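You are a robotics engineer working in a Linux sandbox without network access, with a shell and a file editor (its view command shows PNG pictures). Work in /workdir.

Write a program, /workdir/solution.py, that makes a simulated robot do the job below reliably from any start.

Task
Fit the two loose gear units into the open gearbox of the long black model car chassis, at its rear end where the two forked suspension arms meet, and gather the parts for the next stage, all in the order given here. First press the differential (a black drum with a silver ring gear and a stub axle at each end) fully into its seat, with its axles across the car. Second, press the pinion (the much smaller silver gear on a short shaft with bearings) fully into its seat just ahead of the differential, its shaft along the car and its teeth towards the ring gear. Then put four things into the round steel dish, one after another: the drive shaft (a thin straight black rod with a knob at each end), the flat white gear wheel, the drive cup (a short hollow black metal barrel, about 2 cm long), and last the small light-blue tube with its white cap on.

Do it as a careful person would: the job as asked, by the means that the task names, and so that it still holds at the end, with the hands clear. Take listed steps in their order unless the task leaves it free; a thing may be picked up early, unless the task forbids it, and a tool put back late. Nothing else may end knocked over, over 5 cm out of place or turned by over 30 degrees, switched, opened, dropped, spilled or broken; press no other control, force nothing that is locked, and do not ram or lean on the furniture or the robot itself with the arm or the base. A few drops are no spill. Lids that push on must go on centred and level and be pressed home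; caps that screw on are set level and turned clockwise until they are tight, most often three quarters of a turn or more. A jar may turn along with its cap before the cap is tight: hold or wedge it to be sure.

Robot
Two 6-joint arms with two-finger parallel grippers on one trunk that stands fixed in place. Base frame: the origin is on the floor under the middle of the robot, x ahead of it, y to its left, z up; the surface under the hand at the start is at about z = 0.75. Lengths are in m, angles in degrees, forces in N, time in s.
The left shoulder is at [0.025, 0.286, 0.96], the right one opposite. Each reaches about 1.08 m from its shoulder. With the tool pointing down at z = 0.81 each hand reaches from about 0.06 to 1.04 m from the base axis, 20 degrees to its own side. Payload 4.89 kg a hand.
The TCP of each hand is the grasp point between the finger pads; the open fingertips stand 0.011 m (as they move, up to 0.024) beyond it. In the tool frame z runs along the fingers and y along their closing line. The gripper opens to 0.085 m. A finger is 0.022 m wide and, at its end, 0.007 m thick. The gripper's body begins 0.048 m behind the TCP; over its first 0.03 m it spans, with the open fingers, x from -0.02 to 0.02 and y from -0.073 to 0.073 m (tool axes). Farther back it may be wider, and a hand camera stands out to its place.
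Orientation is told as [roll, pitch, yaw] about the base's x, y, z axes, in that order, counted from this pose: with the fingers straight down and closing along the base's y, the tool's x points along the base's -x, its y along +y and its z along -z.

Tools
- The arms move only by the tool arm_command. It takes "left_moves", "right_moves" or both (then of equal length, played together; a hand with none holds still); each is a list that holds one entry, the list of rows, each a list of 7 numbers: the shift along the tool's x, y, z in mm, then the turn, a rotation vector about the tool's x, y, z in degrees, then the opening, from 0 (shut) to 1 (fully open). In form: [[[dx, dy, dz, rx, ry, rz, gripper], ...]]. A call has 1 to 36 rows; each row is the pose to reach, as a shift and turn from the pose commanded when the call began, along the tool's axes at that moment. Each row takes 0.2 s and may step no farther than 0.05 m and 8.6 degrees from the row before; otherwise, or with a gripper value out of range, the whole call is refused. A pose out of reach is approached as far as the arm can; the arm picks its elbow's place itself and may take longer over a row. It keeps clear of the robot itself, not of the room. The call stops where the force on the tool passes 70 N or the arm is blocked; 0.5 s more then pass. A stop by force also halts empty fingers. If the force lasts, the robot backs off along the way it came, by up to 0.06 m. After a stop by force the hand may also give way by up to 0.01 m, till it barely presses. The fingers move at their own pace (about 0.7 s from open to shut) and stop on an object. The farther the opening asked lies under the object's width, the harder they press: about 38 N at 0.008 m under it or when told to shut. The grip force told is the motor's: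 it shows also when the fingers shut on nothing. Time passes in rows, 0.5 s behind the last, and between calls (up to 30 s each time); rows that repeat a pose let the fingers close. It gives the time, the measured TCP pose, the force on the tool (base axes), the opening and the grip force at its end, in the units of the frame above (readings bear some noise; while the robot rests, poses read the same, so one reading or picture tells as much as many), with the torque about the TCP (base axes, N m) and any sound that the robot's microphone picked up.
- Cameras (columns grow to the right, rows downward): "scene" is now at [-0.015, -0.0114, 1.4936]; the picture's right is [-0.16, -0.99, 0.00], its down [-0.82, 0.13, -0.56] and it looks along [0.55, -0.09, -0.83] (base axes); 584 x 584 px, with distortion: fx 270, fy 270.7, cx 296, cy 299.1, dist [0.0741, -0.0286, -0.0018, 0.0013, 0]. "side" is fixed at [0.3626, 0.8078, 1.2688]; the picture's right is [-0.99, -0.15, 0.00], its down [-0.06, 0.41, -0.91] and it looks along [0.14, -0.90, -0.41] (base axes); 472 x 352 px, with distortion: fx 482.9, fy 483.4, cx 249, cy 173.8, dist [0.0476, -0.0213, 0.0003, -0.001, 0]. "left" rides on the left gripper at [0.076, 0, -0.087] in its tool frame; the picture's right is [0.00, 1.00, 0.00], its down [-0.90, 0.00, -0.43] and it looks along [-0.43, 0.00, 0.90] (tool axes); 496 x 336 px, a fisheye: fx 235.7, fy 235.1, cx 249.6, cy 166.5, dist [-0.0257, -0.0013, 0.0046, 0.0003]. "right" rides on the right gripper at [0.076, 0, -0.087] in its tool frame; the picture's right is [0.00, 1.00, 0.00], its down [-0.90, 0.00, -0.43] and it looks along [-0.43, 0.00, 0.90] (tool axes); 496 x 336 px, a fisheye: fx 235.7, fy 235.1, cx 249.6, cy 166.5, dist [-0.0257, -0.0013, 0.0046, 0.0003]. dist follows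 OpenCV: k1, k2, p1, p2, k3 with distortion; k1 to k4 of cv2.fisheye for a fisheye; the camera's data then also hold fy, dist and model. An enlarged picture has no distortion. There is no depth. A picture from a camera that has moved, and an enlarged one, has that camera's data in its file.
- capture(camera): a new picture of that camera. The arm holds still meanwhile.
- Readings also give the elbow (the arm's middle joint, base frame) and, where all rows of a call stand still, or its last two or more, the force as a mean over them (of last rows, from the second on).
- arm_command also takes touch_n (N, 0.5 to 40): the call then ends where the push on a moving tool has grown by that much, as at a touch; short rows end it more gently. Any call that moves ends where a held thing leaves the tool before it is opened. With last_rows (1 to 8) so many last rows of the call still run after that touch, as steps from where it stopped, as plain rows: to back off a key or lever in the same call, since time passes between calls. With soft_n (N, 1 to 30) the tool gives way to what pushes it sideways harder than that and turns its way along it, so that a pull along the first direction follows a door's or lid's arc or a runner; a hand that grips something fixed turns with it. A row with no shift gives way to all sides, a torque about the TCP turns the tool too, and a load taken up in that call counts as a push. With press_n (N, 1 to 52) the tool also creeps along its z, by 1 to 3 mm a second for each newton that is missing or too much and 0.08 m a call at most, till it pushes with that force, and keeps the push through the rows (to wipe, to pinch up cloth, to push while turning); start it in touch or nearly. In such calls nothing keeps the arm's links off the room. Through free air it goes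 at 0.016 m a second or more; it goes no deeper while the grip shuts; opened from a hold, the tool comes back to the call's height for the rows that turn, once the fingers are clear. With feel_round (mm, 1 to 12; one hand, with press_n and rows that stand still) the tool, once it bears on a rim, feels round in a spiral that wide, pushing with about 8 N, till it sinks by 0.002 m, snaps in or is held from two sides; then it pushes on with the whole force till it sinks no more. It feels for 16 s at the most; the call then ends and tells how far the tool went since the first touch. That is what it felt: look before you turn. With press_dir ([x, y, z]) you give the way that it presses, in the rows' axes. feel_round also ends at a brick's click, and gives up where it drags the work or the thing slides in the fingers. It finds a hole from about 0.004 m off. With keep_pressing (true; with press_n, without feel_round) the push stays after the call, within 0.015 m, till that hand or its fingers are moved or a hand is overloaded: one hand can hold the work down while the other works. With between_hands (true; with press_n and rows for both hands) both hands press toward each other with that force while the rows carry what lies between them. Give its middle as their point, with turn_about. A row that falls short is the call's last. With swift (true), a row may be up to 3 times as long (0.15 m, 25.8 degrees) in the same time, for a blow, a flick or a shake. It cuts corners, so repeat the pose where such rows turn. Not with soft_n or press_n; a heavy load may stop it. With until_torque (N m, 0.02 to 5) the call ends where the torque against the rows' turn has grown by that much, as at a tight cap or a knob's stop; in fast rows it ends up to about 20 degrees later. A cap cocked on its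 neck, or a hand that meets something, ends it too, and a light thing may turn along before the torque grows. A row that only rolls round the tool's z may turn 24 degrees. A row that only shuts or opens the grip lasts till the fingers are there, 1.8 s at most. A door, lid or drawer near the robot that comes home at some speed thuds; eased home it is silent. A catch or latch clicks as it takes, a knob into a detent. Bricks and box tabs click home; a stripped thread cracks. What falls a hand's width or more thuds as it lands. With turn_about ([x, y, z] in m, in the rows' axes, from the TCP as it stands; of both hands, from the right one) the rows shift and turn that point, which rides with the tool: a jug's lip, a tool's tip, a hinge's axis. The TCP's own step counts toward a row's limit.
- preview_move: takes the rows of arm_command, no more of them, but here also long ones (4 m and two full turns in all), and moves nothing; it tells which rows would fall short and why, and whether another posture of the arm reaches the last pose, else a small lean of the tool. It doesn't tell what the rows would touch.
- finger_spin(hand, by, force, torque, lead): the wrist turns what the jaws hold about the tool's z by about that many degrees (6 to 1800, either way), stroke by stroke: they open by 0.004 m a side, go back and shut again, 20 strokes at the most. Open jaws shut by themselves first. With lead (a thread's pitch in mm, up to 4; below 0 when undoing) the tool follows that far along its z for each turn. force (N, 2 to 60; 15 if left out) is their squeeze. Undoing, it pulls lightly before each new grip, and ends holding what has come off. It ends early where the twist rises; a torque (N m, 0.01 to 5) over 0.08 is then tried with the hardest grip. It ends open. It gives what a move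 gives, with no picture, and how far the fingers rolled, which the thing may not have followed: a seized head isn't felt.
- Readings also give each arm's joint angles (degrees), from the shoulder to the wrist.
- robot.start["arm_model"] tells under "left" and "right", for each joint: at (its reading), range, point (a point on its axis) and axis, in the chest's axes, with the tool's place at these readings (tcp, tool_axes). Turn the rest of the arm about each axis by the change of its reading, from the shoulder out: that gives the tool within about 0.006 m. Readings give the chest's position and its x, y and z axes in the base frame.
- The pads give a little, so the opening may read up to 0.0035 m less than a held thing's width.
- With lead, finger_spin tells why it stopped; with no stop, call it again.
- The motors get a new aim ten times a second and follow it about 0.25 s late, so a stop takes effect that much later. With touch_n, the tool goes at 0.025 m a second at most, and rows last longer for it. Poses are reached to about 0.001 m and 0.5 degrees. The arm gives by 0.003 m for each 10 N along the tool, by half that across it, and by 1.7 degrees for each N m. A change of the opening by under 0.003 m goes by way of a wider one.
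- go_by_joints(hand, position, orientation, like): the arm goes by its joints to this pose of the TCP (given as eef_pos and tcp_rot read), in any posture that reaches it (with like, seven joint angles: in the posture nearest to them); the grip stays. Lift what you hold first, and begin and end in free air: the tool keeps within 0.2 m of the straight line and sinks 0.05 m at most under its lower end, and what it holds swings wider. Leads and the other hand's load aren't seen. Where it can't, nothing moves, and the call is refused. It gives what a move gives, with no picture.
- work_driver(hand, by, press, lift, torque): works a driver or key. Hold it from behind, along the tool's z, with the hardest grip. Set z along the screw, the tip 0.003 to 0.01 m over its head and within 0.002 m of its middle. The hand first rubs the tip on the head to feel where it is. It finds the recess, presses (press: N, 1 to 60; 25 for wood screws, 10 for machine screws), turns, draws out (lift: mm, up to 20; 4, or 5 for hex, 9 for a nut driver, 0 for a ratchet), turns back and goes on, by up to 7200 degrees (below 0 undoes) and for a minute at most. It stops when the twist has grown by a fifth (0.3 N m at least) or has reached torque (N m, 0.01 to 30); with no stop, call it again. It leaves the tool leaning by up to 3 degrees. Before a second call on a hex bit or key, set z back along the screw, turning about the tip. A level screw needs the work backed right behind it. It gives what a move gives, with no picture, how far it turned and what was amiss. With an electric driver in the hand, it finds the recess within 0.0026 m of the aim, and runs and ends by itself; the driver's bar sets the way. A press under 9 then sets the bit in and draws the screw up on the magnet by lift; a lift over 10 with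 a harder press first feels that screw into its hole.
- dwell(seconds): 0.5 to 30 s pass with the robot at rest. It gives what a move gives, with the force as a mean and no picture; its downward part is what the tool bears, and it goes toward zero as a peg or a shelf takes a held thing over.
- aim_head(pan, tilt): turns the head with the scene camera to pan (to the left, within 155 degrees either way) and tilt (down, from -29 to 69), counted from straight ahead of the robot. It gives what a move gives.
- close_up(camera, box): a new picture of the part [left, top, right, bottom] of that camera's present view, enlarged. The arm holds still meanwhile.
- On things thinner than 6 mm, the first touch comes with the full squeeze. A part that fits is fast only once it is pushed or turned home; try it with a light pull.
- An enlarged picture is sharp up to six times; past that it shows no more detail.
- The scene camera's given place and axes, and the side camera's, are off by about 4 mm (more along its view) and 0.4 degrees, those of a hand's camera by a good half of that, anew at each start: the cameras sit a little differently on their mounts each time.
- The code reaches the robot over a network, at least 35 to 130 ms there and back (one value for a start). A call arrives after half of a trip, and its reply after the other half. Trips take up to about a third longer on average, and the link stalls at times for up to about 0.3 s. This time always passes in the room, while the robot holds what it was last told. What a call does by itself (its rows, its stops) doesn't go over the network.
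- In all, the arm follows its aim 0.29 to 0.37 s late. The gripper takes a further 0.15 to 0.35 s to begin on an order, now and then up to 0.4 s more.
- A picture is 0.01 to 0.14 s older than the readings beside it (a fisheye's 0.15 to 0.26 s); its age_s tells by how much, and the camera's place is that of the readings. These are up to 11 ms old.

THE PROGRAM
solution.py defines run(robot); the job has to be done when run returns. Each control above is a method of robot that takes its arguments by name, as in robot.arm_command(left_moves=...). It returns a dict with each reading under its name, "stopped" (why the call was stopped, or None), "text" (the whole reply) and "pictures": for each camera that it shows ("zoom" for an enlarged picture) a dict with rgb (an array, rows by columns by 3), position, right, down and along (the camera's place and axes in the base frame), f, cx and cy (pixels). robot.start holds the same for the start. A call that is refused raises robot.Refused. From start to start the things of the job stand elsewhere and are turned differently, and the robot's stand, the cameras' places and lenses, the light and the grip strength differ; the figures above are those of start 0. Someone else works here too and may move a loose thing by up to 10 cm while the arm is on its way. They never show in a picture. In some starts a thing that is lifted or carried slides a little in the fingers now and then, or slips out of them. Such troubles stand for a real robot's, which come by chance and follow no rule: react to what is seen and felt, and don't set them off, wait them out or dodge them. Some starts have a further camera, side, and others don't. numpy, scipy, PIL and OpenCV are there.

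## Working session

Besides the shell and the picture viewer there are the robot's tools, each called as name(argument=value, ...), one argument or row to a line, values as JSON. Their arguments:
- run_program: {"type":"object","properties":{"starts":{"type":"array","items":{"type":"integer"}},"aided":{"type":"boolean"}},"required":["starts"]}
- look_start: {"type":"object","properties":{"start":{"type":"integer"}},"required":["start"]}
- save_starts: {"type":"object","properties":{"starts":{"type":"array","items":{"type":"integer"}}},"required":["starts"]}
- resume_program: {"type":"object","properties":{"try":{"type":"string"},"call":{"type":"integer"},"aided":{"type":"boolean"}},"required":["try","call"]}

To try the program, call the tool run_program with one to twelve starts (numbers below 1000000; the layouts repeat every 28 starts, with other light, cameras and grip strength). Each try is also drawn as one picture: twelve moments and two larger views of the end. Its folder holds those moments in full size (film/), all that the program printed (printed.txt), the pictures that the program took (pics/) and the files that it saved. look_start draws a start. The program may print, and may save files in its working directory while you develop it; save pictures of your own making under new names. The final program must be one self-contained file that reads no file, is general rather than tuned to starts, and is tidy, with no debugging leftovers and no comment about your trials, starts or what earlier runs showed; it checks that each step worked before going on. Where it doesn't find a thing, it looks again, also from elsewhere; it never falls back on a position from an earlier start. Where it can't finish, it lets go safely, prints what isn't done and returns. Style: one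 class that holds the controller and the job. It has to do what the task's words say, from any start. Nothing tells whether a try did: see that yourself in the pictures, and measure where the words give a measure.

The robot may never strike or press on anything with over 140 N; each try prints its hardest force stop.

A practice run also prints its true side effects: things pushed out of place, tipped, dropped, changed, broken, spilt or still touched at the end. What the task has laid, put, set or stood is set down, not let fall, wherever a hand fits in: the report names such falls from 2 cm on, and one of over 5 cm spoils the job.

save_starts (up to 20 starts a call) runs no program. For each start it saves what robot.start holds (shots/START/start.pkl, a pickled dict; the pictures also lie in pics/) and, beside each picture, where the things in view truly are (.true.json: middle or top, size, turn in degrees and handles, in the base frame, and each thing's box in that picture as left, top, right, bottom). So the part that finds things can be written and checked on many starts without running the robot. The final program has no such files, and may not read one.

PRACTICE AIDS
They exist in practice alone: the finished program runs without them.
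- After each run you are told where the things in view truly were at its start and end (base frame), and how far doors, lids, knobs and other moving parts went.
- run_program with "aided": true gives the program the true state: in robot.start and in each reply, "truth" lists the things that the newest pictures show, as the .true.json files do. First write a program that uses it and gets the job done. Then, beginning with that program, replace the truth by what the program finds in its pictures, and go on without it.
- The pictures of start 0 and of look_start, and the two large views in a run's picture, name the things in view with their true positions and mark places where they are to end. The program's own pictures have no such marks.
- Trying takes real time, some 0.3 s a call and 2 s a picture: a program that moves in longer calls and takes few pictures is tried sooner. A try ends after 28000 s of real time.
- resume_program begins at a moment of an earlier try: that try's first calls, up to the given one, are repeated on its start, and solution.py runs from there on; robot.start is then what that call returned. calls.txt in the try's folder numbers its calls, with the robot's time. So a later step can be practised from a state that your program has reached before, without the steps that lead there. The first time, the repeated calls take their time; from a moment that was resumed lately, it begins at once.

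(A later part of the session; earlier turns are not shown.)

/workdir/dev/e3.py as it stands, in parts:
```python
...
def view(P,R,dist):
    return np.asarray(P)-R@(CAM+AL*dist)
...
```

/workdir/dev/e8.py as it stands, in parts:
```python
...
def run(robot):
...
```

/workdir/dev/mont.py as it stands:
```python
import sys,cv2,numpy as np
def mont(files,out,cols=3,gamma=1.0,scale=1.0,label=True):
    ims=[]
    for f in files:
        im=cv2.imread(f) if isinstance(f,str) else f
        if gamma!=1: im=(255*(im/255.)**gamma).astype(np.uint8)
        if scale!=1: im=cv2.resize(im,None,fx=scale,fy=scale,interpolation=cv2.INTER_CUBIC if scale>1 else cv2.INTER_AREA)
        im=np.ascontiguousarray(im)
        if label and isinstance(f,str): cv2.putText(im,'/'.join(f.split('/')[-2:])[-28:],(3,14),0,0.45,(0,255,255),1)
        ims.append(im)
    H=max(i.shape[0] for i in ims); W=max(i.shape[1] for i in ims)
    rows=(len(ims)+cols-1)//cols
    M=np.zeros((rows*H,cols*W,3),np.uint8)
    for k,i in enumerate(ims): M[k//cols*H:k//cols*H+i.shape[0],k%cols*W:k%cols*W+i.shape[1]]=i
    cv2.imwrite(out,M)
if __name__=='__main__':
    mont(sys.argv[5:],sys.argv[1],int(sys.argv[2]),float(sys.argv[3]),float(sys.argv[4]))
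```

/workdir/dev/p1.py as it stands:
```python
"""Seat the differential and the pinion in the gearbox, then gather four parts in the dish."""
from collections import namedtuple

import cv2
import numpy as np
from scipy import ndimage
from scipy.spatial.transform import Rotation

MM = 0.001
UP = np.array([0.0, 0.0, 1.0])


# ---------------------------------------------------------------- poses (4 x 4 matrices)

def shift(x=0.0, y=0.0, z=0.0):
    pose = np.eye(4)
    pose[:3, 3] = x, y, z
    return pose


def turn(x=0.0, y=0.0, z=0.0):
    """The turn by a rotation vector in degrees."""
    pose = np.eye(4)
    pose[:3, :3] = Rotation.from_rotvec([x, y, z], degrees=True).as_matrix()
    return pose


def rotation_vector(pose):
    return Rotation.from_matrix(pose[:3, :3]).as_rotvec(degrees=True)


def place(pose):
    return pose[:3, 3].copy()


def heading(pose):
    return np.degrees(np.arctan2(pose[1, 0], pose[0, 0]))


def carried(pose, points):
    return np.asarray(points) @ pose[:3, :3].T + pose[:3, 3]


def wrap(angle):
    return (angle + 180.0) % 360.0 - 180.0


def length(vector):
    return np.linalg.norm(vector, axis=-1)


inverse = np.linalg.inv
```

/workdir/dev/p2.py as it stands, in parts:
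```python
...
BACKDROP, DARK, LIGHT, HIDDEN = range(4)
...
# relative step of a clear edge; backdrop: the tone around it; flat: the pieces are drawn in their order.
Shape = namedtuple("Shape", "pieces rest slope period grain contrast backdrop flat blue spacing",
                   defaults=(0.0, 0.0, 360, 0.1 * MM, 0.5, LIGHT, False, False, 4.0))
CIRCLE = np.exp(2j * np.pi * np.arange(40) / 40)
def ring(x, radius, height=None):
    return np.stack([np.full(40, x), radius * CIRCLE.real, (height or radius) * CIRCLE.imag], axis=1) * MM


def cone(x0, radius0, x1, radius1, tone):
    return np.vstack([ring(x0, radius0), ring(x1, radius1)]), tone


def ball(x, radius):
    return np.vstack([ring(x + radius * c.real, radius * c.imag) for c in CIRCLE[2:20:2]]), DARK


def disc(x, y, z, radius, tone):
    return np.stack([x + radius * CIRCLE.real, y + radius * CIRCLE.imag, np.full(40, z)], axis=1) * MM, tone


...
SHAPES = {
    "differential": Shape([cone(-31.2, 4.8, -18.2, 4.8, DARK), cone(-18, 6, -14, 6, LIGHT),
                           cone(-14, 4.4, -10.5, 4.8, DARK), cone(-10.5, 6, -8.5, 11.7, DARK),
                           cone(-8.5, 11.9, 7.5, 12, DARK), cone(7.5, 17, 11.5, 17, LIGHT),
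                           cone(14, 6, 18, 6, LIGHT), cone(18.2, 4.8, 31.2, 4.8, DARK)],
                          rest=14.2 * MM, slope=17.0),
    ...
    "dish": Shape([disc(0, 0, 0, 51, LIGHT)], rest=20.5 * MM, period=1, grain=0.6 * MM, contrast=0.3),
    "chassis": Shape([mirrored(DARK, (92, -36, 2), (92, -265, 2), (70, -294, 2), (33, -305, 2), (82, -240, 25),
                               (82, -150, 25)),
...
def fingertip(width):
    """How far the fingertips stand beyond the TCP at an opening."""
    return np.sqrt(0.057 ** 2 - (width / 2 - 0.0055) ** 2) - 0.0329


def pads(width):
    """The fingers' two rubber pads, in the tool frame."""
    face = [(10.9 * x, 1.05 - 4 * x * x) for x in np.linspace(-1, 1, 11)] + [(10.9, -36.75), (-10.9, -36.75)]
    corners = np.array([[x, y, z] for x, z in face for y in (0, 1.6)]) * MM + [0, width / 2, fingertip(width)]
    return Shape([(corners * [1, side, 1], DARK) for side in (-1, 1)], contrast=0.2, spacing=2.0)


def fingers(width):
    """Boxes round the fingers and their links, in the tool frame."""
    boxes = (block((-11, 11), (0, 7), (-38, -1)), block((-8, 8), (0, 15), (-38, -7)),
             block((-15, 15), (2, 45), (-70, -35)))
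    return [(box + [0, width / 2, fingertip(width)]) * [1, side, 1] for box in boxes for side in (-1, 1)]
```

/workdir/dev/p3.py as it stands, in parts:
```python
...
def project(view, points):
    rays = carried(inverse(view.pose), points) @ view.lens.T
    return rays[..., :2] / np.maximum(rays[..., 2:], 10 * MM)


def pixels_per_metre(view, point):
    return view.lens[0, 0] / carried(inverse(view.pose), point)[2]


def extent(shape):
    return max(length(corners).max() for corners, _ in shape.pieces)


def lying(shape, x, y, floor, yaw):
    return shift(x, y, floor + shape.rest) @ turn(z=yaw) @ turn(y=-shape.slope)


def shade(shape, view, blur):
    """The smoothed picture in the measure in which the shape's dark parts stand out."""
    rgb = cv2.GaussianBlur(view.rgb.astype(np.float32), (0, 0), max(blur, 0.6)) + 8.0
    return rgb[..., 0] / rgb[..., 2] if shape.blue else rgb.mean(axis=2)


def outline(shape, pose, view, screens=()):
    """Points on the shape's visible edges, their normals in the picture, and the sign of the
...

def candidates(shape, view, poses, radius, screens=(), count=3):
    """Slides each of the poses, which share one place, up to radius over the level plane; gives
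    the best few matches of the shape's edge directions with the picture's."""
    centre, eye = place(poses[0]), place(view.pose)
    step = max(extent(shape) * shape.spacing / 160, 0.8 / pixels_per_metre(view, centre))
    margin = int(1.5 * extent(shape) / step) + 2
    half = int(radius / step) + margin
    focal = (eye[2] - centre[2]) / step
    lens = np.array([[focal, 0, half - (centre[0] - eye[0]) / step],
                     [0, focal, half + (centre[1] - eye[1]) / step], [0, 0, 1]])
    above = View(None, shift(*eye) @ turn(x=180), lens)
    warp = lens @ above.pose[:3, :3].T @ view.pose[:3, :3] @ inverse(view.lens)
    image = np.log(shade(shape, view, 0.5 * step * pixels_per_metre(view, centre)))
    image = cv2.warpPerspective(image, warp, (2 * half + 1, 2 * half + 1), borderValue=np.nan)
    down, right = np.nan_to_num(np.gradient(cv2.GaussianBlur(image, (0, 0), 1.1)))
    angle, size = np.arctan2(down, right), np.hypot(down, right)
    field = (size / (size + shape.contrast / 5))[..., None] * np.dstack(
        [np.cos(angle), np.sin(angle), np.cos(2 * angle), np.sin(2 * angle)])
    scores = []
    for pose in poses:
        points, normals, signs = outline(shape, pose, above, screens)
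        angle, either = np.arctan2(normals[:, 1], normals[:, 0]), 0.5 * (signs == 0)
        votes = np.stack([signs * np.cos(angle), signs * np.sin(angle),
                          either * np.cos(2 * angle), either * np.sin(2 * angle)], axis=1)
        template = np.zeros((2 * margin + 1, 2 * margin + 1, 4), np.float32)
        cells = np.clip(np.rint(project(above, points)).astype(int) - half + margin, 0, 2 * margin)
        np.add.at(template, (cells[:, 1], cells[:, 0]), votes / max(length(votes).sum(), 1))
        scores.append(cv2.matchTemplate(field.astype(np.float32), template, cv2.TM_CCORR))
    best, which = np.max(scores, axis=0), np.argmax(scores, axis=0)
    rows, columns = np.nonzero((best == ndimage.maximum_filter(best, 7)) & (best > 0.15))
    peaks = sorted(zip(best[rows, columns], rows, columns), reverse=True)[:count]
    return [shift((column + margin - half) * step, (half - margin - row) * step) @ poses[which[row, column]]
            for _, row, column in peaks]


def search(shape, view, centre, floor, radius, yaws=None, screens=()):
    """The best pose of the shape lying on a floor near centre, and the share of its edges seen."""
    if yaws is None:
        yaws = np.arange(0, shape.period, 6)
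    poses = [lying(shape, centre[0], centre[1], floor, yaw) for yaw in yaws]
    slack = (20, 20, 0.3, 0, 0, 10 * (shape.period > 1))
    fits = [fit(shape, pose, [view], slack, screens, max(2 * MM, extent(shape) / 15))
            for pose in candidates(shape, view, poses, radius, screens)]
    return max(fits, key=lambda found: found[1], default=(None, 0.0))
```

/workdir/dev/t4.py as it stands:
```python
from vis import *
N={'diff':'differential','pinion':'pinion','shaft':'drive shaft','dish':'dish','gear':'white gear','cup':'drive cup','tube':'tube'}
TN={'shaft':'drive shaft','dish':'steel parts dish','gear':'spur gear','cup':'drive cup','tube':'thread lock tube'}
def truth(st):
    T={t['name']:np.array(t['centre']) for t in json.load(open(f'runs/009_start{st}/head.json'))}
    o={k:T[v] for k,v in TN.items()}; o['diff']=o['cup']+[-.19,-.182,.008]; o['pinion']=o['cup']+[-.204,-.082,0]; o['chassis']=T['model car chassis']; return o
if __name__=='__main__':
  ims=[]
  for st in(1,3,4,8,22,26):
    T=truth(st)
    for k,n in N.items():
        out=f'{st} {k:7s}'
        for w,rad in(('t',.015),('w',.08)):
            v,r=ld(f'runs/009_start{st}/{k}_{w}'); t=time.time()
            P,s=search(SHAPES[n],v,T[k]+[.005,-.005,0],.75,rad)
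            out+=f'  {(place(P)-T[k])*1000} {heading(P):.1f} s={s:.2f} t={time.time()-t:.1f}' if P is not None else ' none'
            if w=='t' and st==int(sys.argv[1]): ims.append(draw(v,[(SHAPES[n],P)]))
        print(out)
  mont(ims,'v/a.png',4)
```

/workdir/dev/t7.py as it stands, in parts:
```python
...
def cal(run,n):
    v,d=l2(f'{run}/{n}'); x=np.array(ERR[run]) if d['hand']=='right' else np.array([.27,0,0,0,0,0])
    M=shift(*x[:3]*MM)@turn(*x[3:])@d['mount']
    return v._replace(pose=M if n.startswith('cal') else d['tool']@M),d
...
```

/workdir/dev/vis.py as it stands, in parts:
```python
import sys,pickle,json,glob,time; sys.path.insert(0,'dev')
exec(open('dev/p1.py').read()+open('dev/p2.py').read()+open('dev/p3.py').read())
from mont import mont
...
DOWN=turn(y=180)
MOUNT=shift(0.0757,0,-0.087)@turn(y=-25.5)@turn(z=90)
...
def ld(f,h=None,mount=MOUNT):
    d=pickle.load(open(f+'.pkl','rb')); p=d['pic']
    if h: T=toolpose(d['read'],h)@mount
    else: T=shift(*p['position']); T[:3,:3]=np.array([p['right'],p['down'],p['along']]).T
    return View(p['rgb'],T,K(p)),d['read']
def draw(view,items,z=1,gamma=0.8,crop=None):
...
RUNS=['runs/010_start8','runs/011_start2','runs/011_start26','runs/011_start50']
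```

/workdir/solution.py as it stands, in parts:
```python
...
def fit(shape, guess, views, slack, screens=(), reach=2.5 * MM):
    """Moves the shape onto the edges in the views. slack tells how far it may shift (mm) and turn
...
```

View /workdir/v/b.png

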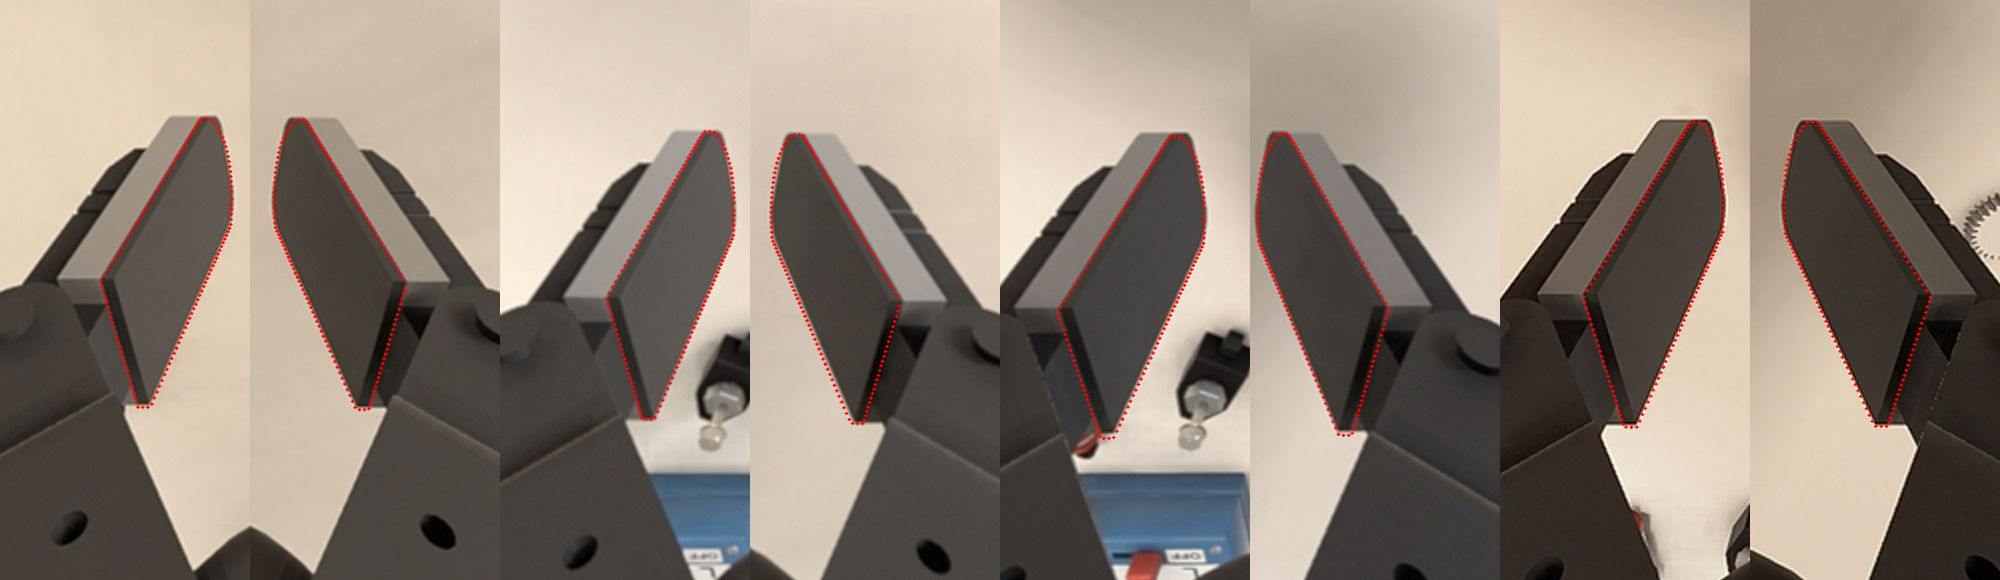

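```bash
cd /workdir; python3 - <<'E'
s=open('dev/p2.py').read()
i=s.index('    "differential": Shape'); j=s.index('    "chassis"')
s=s[:i]+'''    "differential": Shape([cone(-30.9, 4.8, -17.9, 4.8, DARK), cone(-17.9, 6, -14.1, 6, LIGHT),
                           cone(-14.1, 4.1, -10.7, 5, DARK), cone(-10.7, 5, -8.3, 10.9, DARK),
                           cone(-8.3, 10.9, -6.6, 11.9, DARK), cone(-6.6, 11.9, 7, 11.9, DARK),
                           cone(7, 16.8, 11.2, 16.8, LIGHT), cone(11.2, 6, 17.9, 6, LIGHT),
                           cone(17.9, 4.8, 30.9, 4.8, DARK)], rest=13.9 * MM, slope=17.3),
    "pinion": Shape([cone(-15.1, 2.85, -4.3, 2.85, DARK), cone(-4.3, 5.75, -0.35, 5.75, LIGHT),
                     cone(-0.35, 5.7, 0.35, 5.7, DARK), cone(0.35, 5.75, 4.3, 5.75, LIGHT),
                     cone(6.9, 5.8, 11.6, 3.3, LIGHT)], rest=5.5 * MM),
    "drive shaft": Shape([cone(-27, 1.65, 27, 1.65, DARK), ball(-29, 2.9), ball(29, 2.9)],
                         rest=2.9 * MM, period=180, grain=0.3 * MM),
    "white gear": Shape([disc(0, 0, 0, 10.8, LIGHT), disc(0, 0, 0, 2.7, DARK)], rest=5 * MM, period=1,
                        grain=0.7 * MM, contrast=0.08, backdrop=DARK, flat=True),
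    "drive cup": Shape([cone(-9, 6.1, 9, 6.1, DARK)], rest=6 * MM, period=180, grain=0.4 * MM),
    "tube": Shape([(np.vstack([ring(-35, 11.5, 0.6), ring(16.5, 7)]), DARK), cone(16.5, 7, 19.5, 4, DARK)],
                  rest=6 * MM, slope=4.0, grain=0.9 * MM, contrast=0.25, blue=True),
    "dish": Shape([disc(0, 0, 0, 51.3, LIGHT)], rest=21 * MM, period=1, grain=0.6 * MM, contrast=0.3),
'''+s[j:]
s=s.replace("[(10.9 * x, 1.05 - 4 * x * x) for x in np.linspace(-1, 1, 11)] + [(10.9, -36.75), (-10.9, -36.75)]","[(11 * x, 1.2 - 3 * x * x) for x in np.linspace(-1, 1, 11)] + [(11, -36.5), (-11, -36.5)]").replace("for y in (0, 1.6)","for y in (0.15, 1.7)")
open('dev/p2.py','w').write(s)
E
cat > dev/t9.py <<'E'
from t4 import *
from t7 import cal
for r in RUNS:
    v,d=cal(r,'cal_right'); P,s=fit(pads(.085),np.eye(4),[v],(2,2,2,.3,.3,.3),reach=MM); print(place(P)*1000,rotation_vector(P),round(s,2))
N['chassis']='chassis'
R={}
for st in(1,3,4,8,22,26):
    T=truth(st); T['chassis']=T['chassis']+([0,.186,0] if st!=26 else [.013,.186,0])
    for k,n in N.items():
        sh=SHAPES[n]; tr=[];fa=[(0,0)]; t=time.time()
        for i,(x,y) in enumerate([(x,y) for x in(.38,.8) for y in(-.4,-.07,.26)]):
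            v,_=ld(f'runs/009_start{st}/head{i}')
            for P in candidates(sh,v,[lying(sh,x,y,.75,a) for a in range(0,sh.period,6)],.25):
                P,s=fit(sh,P,[v],(20,20,.3,0,0,10*(sh.period>1)),(),max(2*MM,extent(sh)/15))
                e=(place(P)-T[k])[:2]
                if length(e)<.025: tr.append((round(s,2),np.round(e*1000).tolist(),round(heading(P))))
                else: fa.append((round(s,2),place(P)[:2].round(2).tolist()))
        R.setdefault(k,[]).append(f'  {st} true {max(tr,default=None)} false {max(fa)} t={time.time()-t:.0f}')
for k in R: print(k); print('\n'.join(R[k]))
E
python3 dev/t9.py
```

```text
Still running in the background as job /tmp/bash_jobs.1000/7f3ae9c2dd61 (pid 2592).
```

```bash
cd /workdir; cat /tmp/bash_jobs.1000/7f3ae9c2dd61/stdout; top -bn1 | head -10; cat > dev/t10.py <<'E'
from t4 import *
import cProfile,pstats
v,_=ld('runs/009_start1/head4')
for n in('differential','drive cup'):
  sh=SHAPES[n]
  cProfile.run("candidates(sh,v,[lying(sh,.8,-.07,.75,a) for a in range(0,sh.period,6)],.25)",'/tmp/p'); pstats.Stats('/tmp/p').sort_stats('tottime').print_stats(3)
E
python3 dev/t10.py | grep -v "^$"
```

```text
top - 14:39:50 up  1:21,  0 users,  load average: 1.01, 1.00, 0.75
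Tasks: 83 total, 2 running, 81 sleep, 0 d-sleep, 0 stopped, 0 zombie
%Cpu(s): 51.2 us,  0.0 sy,  0.0 ni, 48.8 id,  0.0 wa,  0.0 hi,  0.0 si,  0.0 st 
MiB Mem :   3984.8 total,   3422.0 free,    476.3 used,    307.3 buff/cache     
MiB Swap:      0.0 total,      0.0 free,      0.0 used.   3508.5 avail Mem 

  PID USER      PR  NI    VIRT    RES    SHR S  %CPU  %MEM     TIME+ COMMAND
 2596 agent     20   0  667064 198232  55520 R  99.0   4.9  17:46.73 python3.13
  676 root      20   0       0      0      0 I   5.0   0.0   0:20.63 kdamond.0
    1 root      10 -10   65884  13276  10088 S   0.0   0.3   0:21.28 process_a+
Tue Dec 22 14:39:59 2026    /tmp/p
         74000 function calls (73460 primitive calls) in 8.699 seconds
   Ordered by: internal time
   List reduced from 159 to 3 due to restriction <3>
   ncalls  tottime  percall  cumtime  percall filename:lineno(function)
       60    8.046    0.134    8.046    0.134 {matchTemplate}
        1    0.145    0.145    0.145    0.145 {method 'argmax' of 'numpy.ndarray' objects}
     3098    0.142    0.000    0.142    0.000 {method 'reduce' of 'numpy.ufunc' objects}
Tue Dec 22 14:40:03 2026    /tmp/p
         8962 function calls (8932 primitive calls) in 3.970 seconds
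   Ordered by: internal time
   List reduced from 159 to 3 due to restriction <3>
   ncalls  tottime  percall  cumtime  percall filename:lineno(function)
       30    3.626    0.121    3.626    0.121 {matchTemplate}
        1    0.101    0.101    0.101    0.101 {method 'argmax' of 'numpy.ndarray' objects}
      336    0.080    0.000    0.080    0.000 {method 'reduce' of 'numpy.ufunc' objects}
```

```bash
cd /workdir; kill -- -$(cat /tmp/bash_jobs.1000/7f3ae9c2dd61/pid); python3 - <<'E'
s=open('dev/p3.py').read()
i=s.index('    field = (size'); j=s.index('    best, which =')
s=s[:i]+'''    weight = size / (size + shape.contrast / 5)
    askew = angle - np.linspace(0, 2 * np.pi, 16, endpoint=False, dtype=np.float32)[:, None, None]
    agreement = weight * np.cos(askew), 0.5 * weight * np.cos(2 * askew)
    span = 2 * (half - margin) + 1
    scores = np.zeros((len(poses), span, span), np.float32)
    for score, pose in zip(scores, poses):
        edges = outline(shape, pose, above, screens)
        points, normals, signs = (column[::len(column) // 100 + 1] for column in edges)
        cells = np.clip(np.rint(project(above, points)).astype(int) - half + margin, 0, 2 * margin)
        ways = np.rint(np.arctan2(normals[:, 1], normals[:, 0]) * 8 / np.pi + 8 * (signs < 0)).astype(int) % 16
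        for (column, row), way, sign in zip(cells, ways, signs):
            score += agreement[int(sign == 0)][way, row:row + span, column:column + span]
        score /= max(np.where(signs == 0, 0.5, 1.0).sum(), 1)
'''+s[j:]
s=s.replace("0.8 / pixels_per_metre(view, centre))","1.0 / pixels_per_metre(view, centre))")
open('dev/p3.py','w').write(s)
E
python3 dev/t10.py | grep "function calls"; time python3 dev/t9.py
```

```text
         73039 function calls (72499 primitive calls) in 2.001 seconds
         8481 function calls (8451 primitive calls) in 0.583 seconds
[ 0.08 -0.01  0.07] [ 0.02 -0.01  0.05] 0.96
[ 0.09  0.16 -0.25] [ 0.08 -0.02 -0.02] 0.98
[-0.06 -0.06  0.39] [-0.02  0.    0.08] 0.97
[ 0.1   0.05 -0.06] [ 0.01 -0.11  0.12] 0.96
diff
  1 true (0.94, [-6.0, -9.0], 0) false (0.36, [0.82, 0.41]) t=10
  3 true (0.97, [8.0, 9.0], 0) false (0.4, [0.89, -0.44]) t=9
  4 true (0.95, [-5.0, 1.0], 0) false (0.46, [0.69, -0.59]) t=10
  8 true (0.93, [7.0, -11.0], 0) false (0.39, [0.78, 0.36]) t=10
  22 true (0.95, [8.0, 7.0], 0) false (0.43, [0.98, 0.04]) t=10
  26 true (0.88, [5.0, -5.0], 0) false (0.43, [0.52, -0.52]) t=13
pinion
  1 true (0.77, [-7.0, -9.0], 92) false (0.56, [0.59, -0.62]) t=8
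  3 true (0.74, [7.0, 9.0], 91) false (0.57, [0.6, -0.64]) t=9
  4 true (0.81, [-5.0, 1.0], 91) false (0.55, [0.54, -0.6]) t=10
  8 true (0.8, [6.0, -10.0], 89) false (0.49, [0.83, -0.39]) t=8
  22 true (0.73, [7.0, 7.0], 93) false (0.55, [1.03, 0.03]) t=8
  26 true (0.79, [5.0, -5.0], 90) false (0.53, [0.55, -0.58]) t=9
shaft
  1 true (1.0, [-7.0, -8.0], 147) false (0.88, [0.91, -0.15]) t=4
  3 true (0.99, [8.0, 8.0], 30) false (0.86, [0.94, -0.23]) t=4
  4 true (1.0, [-5.0, 1.0], 85) false (0.85, [0.87, -0.17]) t=4
  8 true (1.0, [6.0, -11.0], 128) false (0.85, [0.89, -0.28]) t=4
  22 true (1.0, [8.0, 6.0], 146) false (0.87, [0.98, -0.19]) t=4
  26 true (0.99, [4.0, -5.0], 38) false (0.87, [0.91, -0.23]) t=4
dish
  1 true (0.86, [-5.0, -7.0], 0) false (0.52, [0.85, -0.24]) t=1
  3 true (0.92, [6.0, 9.0], 0) false (0.51, [0.86, -0.22]) t=1
  4 true (0.91, [-5.0, 1.0], 0) false (0.59, [0.84, 0.03]) t=1
  8 true (0.86, [4.0, -10.0], 0) false (0.56, [0.86, -0.08]) t=1
  22 true (0.83, [7.0, 6.0], 0) false (0.56, [0.91, -0.17]) t=1
  26 true (0.91, [4.0, -4.0], 0) false (0.57, [0.91, 0.0]) t=1
gear
  1 true (0.7, [-6.0, -6.0], 0) false (0.59, [0.93, -0.32]) t=1
  3 true (0.8, [6.0, 8.0], 0) false (0.66, [0.92, -0.05]) t=1
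  4 true (0.81, [-5.0, 1.0], 0) false (0.67, [0.68, 0.23]) t=1
  8 true (0.7, [5.0, -12.0], 0) false (0.68, [0.85, -0.14]) t=1
  22 true (0.82, [8.0, 6.0], 0) false (0.58, [0.99, -0.24]) t=1
  26 true (0.64, [3.0, -5.0], 0) false (0.71, [0.69, 0.23]) t=1
cup
  1 true (0.99, [-8.0, -11.0], 137) false (0.74, [0.77, -0.46]) t=3
  3 true (0.99, [9.0, 10.0], 137) false (0.68, [0.63, -0.09]) t=4
  4 true (0.99, [-6.0, 1.0], 137) false (0.68, [0.92, -0.03]) t=4
  8 true (1.0, [8.0, -10.0], 137) false (0.72, [0.94, -0.14]) t=3
  22 true (0.99, [7.0, 8.0], 137) false (0.65, [0.62, -0.56]) t=4
  26 true (0.99, [6.0, -5.0], 137) false (0.7, [0.72, -0.57]) t=4
tube
  1 true (0.64, [-6.0, -10.0], 132) false (0.61, [0.7, -0.58]) t=5
  3 true (0.62, [9.0, 12.0], 134) false (0.6, [0.66, -0.56]) t=6
  4 true (0.7, [-5.0, 2.0], 133) false (0.61, [0.61, -0.51]) t=5
  8 true (0.66, [7.0, -8.0], 133) false (0.55, [0.7, 0.12]) t=6
  22 true (0.63, [8.0, 9.0], 134) false (0.63, [0.79, -0.55]) t=6
  26 true (0.66, [7.0, -4.0], 133) false (0.64, [0.62, -0.52]) t=6
chassis
  1 true (0.64, [-9.0, -10.0], -1) false (0.36, [0.88, -0.41]) t=1
  3 true (0.65, [7.0, 9.0], 0) false (0.34, [0.93, -0.38]) t=1
  4 true (0.68, [-7.0, 2.0], 0) false (0.36, [0.85, -0.31]) t=1
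  8 true (0.81, [9.0, -18.0], 1) false (0.38, [0.85, -0.46]) t=1
  22 true (0.75, [6.0, 8.0], 0) false (0.38, [0.97, -0.31]) t=1
  26 true (0.72, [4.0, -8.0], -4) false (0.36, [0.89, -0.34]) t=1
real	3m31.905s
user	3m14.419s
sys	0m18.148s
```

```bash
cd /workdir; cat > dev/t11.py <<'E'
from t4 import *
ims=[]
for k,i in(('gear',1),('tube',5)):
  for st in(1,3,4,8,22,26):
    T=truth(st); v,_=ld(f'runs/009_start{st}/head{i}'); sh=SHAPES[N[k]]; P,s=search(sh,v,T[k],.75,.02); print(k,st,round(s,2))
    ims.append(draw(v,[(sh,P)],6 if k=='gear' else 3,1,(place(P),270)))
for st in(1,3,4,8,22,26):
    T=truth(st); v,_=ld(f'runs/009_start{st}/gear_w'); sh=SHAPES['white gear']; P,s=search(sh,v,T['gear'],.75,.02); print(k,st,round(s,2))
    ims.append(draw(v,[(sh,P)],4,1,(place(P),270)))
mont(ims,'v/a.png',6)
E
python3 dev/t11.py | tr '\n' ';'
```

```text
gear 1 0.7;gear 3 0.8;gear 4 0.81;gear 8 0.68;gear 22 0.75;gear 26 0.64;tube 1 0.67;tube 3 0.62;tube 4 0.7;tube 8 0.66;tube 22 0.63;tube 26 0.67;tube 1 0.72;tube 3 1.0;tube 4 0.72;tube 8 0.59;tube 22 0.68;tube 26 0.35;
```

View /workdir/v/a.png

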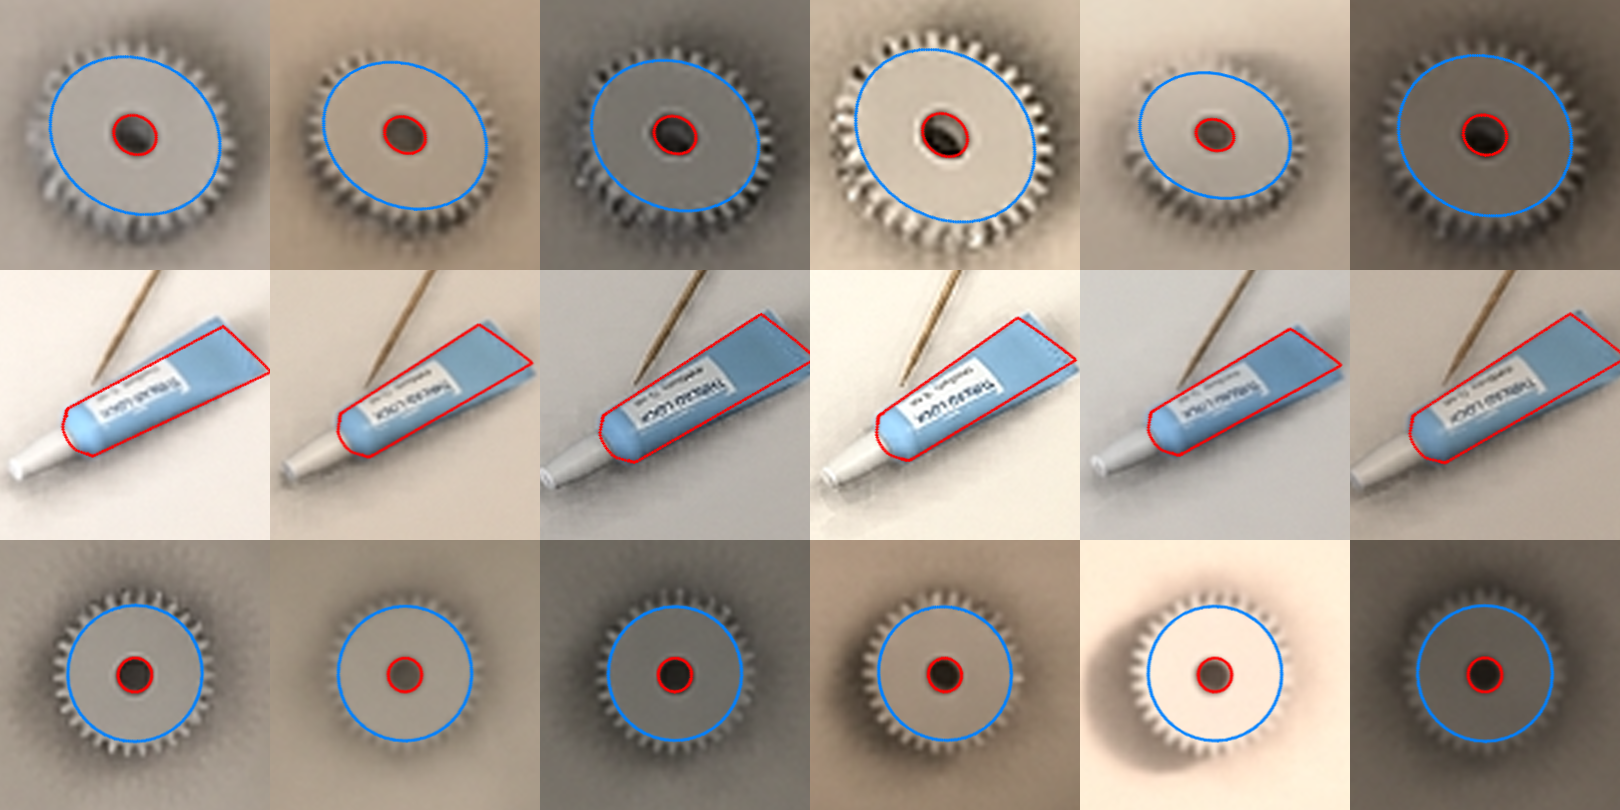

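```bash
cd /workdir; python3 - <<'E'
s=open('dev/p3.py').read()
i=s.index('def search(')
s=s[:i]+'''def plainness(shape, pose, view):
    """From 0 to 1: how far the shape stands free on a light ground, and its face, if any, is even."""
    scale = pixels_per_metre(view, place(pose))
    image = shade(shape._replace(blue=False), view, 0.7 * MM * scale)

    def brightness(pixels):
        return ndimage.map_coordinates(image, pixels.T[::-1], order=1, mode="nearest")

    whole = shape._replace(pieces=[(np.vstack([corners for corners, _ in shape.pieces]), DARK)])
    points, normals, _ = outline(whole, pose, view)
    share = np.mean(brightness(project(view, points) + 5 * MM * scale * normals) > 0.35 * np.percentile(image, 75))
    if shape.face is not None:
        face = np.log(brightness(project(view, carried(pose, shape.face))))
        share *= np.exp(-(np.std(face - np.roll(face, 3)) / 0.12) ** 2)
    return share


def search(shape, view, centre, floor, radius, yaws=None, screens=(), free=True):
    """Poses of the shape lying on a floor near centre, each with a score, the best first.
    A thing that should lie free scores less amid dark clutter."""
    if yaws is None:
        yaws = np.arange(0, shape.period, 6 if extent(shape) > 0.02 else 12)
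    poses = [lying(shape, centre[0], centre[1], floor, yaw) for yaw in yaws]
    slack = (20, 20, 0.3, 0, 0, 10 * (shape.period > 1))
    found = [(poses[0], 0.0)]
    for guess in candidates(shape, view, poses, radius, screens):
        pose, seen = fit(shape, guess, [view], slack, screens, max(2 * MM, extent(shape) / 15))
        found.append((pose, seen * (0.5 + 0.5 * plainness(shape, pose, view) if free else 1.0)))
    return sorted(found, key=lambda entry: -entry[1])
'''
s=s.replace("screens=(), count=3):","screens=(), count=4):")
open('dev/p3.py','w').write(s)
s=open('dev/p2.py').read()
s=s.replace('flat blue spacing"','flat blue spacing face"').replace("False, False, 4.0))","False, False, 4.0, None))")
s=s.replace("disc(0, 0, 0, 10.8, LIGHT)","disc(0, 0, 0, 11.8, LIGHT)").replace("grain=0.7 * MM, contrast=0.08, backdrop=DARK, flat=True)","grain=MM, contrast=0.08, backdrop=DARK, flat=True, face=disc(0, 0, 0, 7, LIGHT)[0])")
s=s.replace("ring(-35, 11.5, 0.6), ring(16.5, 7)","ring(-35, 11.5, 3), ring(16.5, 7)").replace("grain=0.9 * MM","grain=1.4 * MM")
open('dev/p2.py','w').write(s)
E
cat > dev/t9.py <<'E'
from t4 import *
for k in sys.argv[1:]:
    sh=SHAPES[N[k]]; print(k)
    o=[[],[],[]]
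    for st in(1,3,4,8,22,26):
        T=truth(st)
        for j,L in enumerate([[(f'head{i}',c,.25) for i,c in enumerate([(x,y) for x in(.38,.8) for y in(-.4,-.07,.26)])],[(q+'_w',T[q],.11) for q in N],[(k+'_t',T[k],.01)]]):
            tr=[0];fa=[0]
            for f,c,rad in L:
                for P,s in search(sh,ld(f'runs/009_start{st}/{f}')[0],c,.75,rad): (tr if length((place(P)-T[k])[:2])<.025 else fa).append(s)
            o[j].append(f'{max(tr):.2f}/{max(fa):.2f}')
    for l in o: print('  ',*l)
E
(OMP_NUM_THREADS=1 python3 dev/t9.py gear tube shaft dish cup > /tmp/o1 &  OMP_NUM_THREADS=1 python3 dev/t9.py pinion diff > /tmp/o2; wait); cat /tmp/o1 /tmp/o2
```

```text
gear
   1.00/0.68 1.00/0.67 1.00/0.56 0.95/0.48 0.89/0.50 1.00/0.63
   1.00/0.40 1.00/0.36 1.00/0.36 1.00/0.35 1.00/0.39 1.00/0.33
   1.00/0.00 0.94/0.00 0.98/0.00 0.99/0.00 0.94/0.00 0.99/0.00
tube
   0.73/0.65 0.71/0.63 0.72/0.70 0.72/0.65 0.73/0.72 0.72/0.70
   0.94/0.42 1.00/0.50 0.98/0.43 1.00/0.45 0.94/0.43 0.97/0.51
   0.96/0.00 1.00/0.00 0.98/0.00 0.99/0.00 0.94/0.00 0.97/0.00
shaft
   1.00/0.68 0.99/0.81 1.00/0.79 1.00/0.82 1.00/0.67 0.99/0.76
   1.00/0.54 1.00/0.44 1.00/0.51 0.99/0.57 1.00/0.51 1.00/0.43
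   0.97/0.00 1.00/0.00 0.94/0.00 0.90/0.00 0.99/0.00 0.99/0.00
dish
   0.86/0.44 0.85/0.37 0.90/0.48 0.85/0.53 0.83/0.44 0.91/0.45
   0.85/0.33 0.88/0.27 0.96/0.32 0.85/0.28 0.99/0.30 0.94/0.00
   0.78/0.00 0.96/0.00 0.91/0.00 0.96/0.00 0.99/0.00 0.96/0.00
cup
   0.99/0.60 0.99/0.65 0.99/0.67 1.00/0.57 0.99/0.68 0.99/0.66
   1.00/0.64 0.96/0.60 1.00/0.61 1.00/0.47 1.00/0.64 1.00/0.63
   0.91/0.00 0.99/0.00 0.96/0.00 0.95/0.00 0.92/0.00 0.96/0.00
pinion
   0.82/0.56 0.74/0.55 0.81/0.55 0.90/0.49 0.73/0.42 0.79/0.49
   0.88/0.50 0.87/0.48 0.83/0.52 0.87/0.50 0.90/0.55 0.74/0.48
   0.92/0.00 0.94/0.00 0.90/0.00 0.86/0.00 0.92/0.00 0.92/0.00
diff
   0.94/0.36 0.97/0.33 0.95/0.44 0.93/0.39 0.95/0.42 0.88/0.43
   0.83/0.23 0.84/0.20 0.80/0.24 0.71/0.20 0.89/0.27 0.88/0.28
   0.86/0.00 0.92/0.00 0.80/0.00 0.66/0.00 0.88/0.00 0.86/0.00
```

```bash
cd /workdir; python3 - <<'E'
s=open('dev/p3.py').read()
s=s.replace("image = shade(shape._replace(blue=False), view, 0.7 * MM * scale)","image = cv2.GaussianBlur(view.rgb[..., 0].astype(np.float32), (0, 0), 0.7 * MM * scale) + 8.0")
open('dev/p3.py','w').write(s)
E
python3 dev/t9.py tube
cat > dev/t12.py <<'E'
from vis import *
ims=[]
for st in(1,3,22,5):
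  for f in('a1b','a2','b3'):
    v,r=ld(f'runs/008_start{st}/{f}','right'); w=r['right_width']; v=v._replace(pose=MOUNT)
    P,s0=max([fit(pads(w),shift(z=z),[v],(5,5,5,0,0,0),reach=8*MM) for z in(-.005,0,.005)],key=lambda a:a[1]); v=v._replace(pose=inverse(P)@MOUNT)
    n='pinion' if f[0]=='b' else 'differential'; sh=SHAPES[n]._replace(backdrop=LIGHT if f=='a1b' else DARK)
    lean=18 if st==22 and f[0]=='a' else 0
    g=inverse(shift(-.007 if f[0]=='a' else -.006,0,-.003)@turn(y=-lean)@DOWN@shift(z=-fingertip(w)))
    Q,s=fit(sh,g,[v],(3,.3,2,0,8,.5),fingers(w))
    print(st,f,round(s0,2),place(P)*1000,(place(Q)-place(g))*1000,rotation_vector(Q@inverse(g)),round(s,2))
    if st!=3: ims.append(draw(v,[(sh,Q,fingers(w))],gamma=.7)[:440,140:356])
mont(ims,'v/a.png',9)
E
python3 dev/t12.py; grep -h "a1b\|a2 \|b3 {'name': 'pin" runs/008_start{1,3,22,5}/printed.txt
```

```text
tube
   0.73/0.62 0.71/0.61 0.72/0.63 0.72/0.65 0.73/0.71 0.72/0.64
   0.94/0.42 1.00/0.50 0.98/0.43 1.00/0.45 0.94/0.43 0.97/0.51
   0.96/0.00 1.00/0.00 0.98/0.00 0.99/0.00 0.94/0.00 0.97/0.00
1 a1b 0.78 [0.45 0.12 0.7 ] [ 3.93 -0.04 -3.5 ] [0.   0.48 0.18] 0.75
1 a2 0.63 [0.35 0.1  0.72] [ 3.4   0.02 -1.65] [0.   5.17 0.17] 0.61
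1 b3 0.54 [-0.5   0.13  4.76] [-1.86  0.03 -0.42] [-0.   -7.52 -0.15] 0.82
3 a1b 0.9 [-1.71 -0.63  2.41] [ 2.85  0.03 -1.49] [-0.   -0.2   0.25] 0.81
3 a2 0.64 [-1.85 -0.61  2.53] [ 2.59  0.01 -0.82] [0.   1.76 0.17] 0.62
3 b3 0.4 [ 0.6  -1.71  7.21] [0. 0. 0.] [0. 0. 0.] 0.0
22 a1b 0.7 [-3.03  2.26  1.73] [ 3.96 -0.09 -3.39] [ 0.    0.15 -0.02] 0.78
22 a2 0.7 [-3.61  2.24  1.47] [ 2.57 -0.   -2.32] [-0.   -4.12 -0.07] 0.63
22 b3 0.51 [-4.91  2.37  4.88] [ 1.51 -0.18 -3.74] [-0.   -5.24 -0.06] 0.75
5 a1b 0.86 [-2.6  -1.22  7.6 ] [ 3.23  0.02 -2.66] [0.   0.18 0.04] 0.77
5 a2 0.63 [-2.73 -1.21  7.5 ] [ 1.53  0.08 -0.81] [-0.   -0.29  0.08] 0.69
5 b3 0.58 [-3.48 -1.21  8.05] [ 2.89  0.12 -3.28] [-0.   -3.68  0.2 ] 0.79
     a1b {'name': 'differential', 'centre': [0.614, -0.1, 0.795], 'yaw': -180.0, 'tilt': 17}
     a2 {'name': 'differential', 'centre': [0.891, -0.035, 0.806], 'yaw': -179.0, 'tilt': 5}
     b3 {'name': 'pinion in its bearings', 'centre': [0.892, -0.06, 0.785], 'yaw': -179.0, 'tilt': 0}
     a1b {'name': 'differential', 'centre': [0.615, -0.101, 0.793], 'yaw': -180.0, 'tilt': 18}
     a2 {'name': 'differential', 'centre': [0.891, -0.034, 0.805], 'yaw': -179.0, 'tilt': 1}
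     b3 {'name': 'pinion in its bearings', 'centre': [0.743, -0.03, 0.756], 'yaw': -179.0, 'tilt': 4}
     a1b {'name': 'differential', 'centre': [0.662, -0.051, 0.793], 'yaw': -180.0, 'tilt': 17}
     a2 {'name': 'differential', 'centre': [0.942, 0.015, 0.807], 'yaw': -179.0, 'tilt': 0}
     b3 {'name': 'pinion in its bearings', 'centre': [0.941, -0.011, 0.789], 'yaw': -179.0, 'tilt': 18}
     a1b {'name': 'differential', 'centre': [0.614, -0.099, 0.793], 'yaw': -180.0, 'tilt': 17}
     a2 {'name': 'differential', 'centre': [0.894, -0.035, 0.807], 'yaw': -179.0, 'tilt': 1}
     b3 {'name': 'pinion in its bearings', 'centre': [0.892, -0.063, 0.786], 'yaw': -179.0, 'tilt': 0}
```

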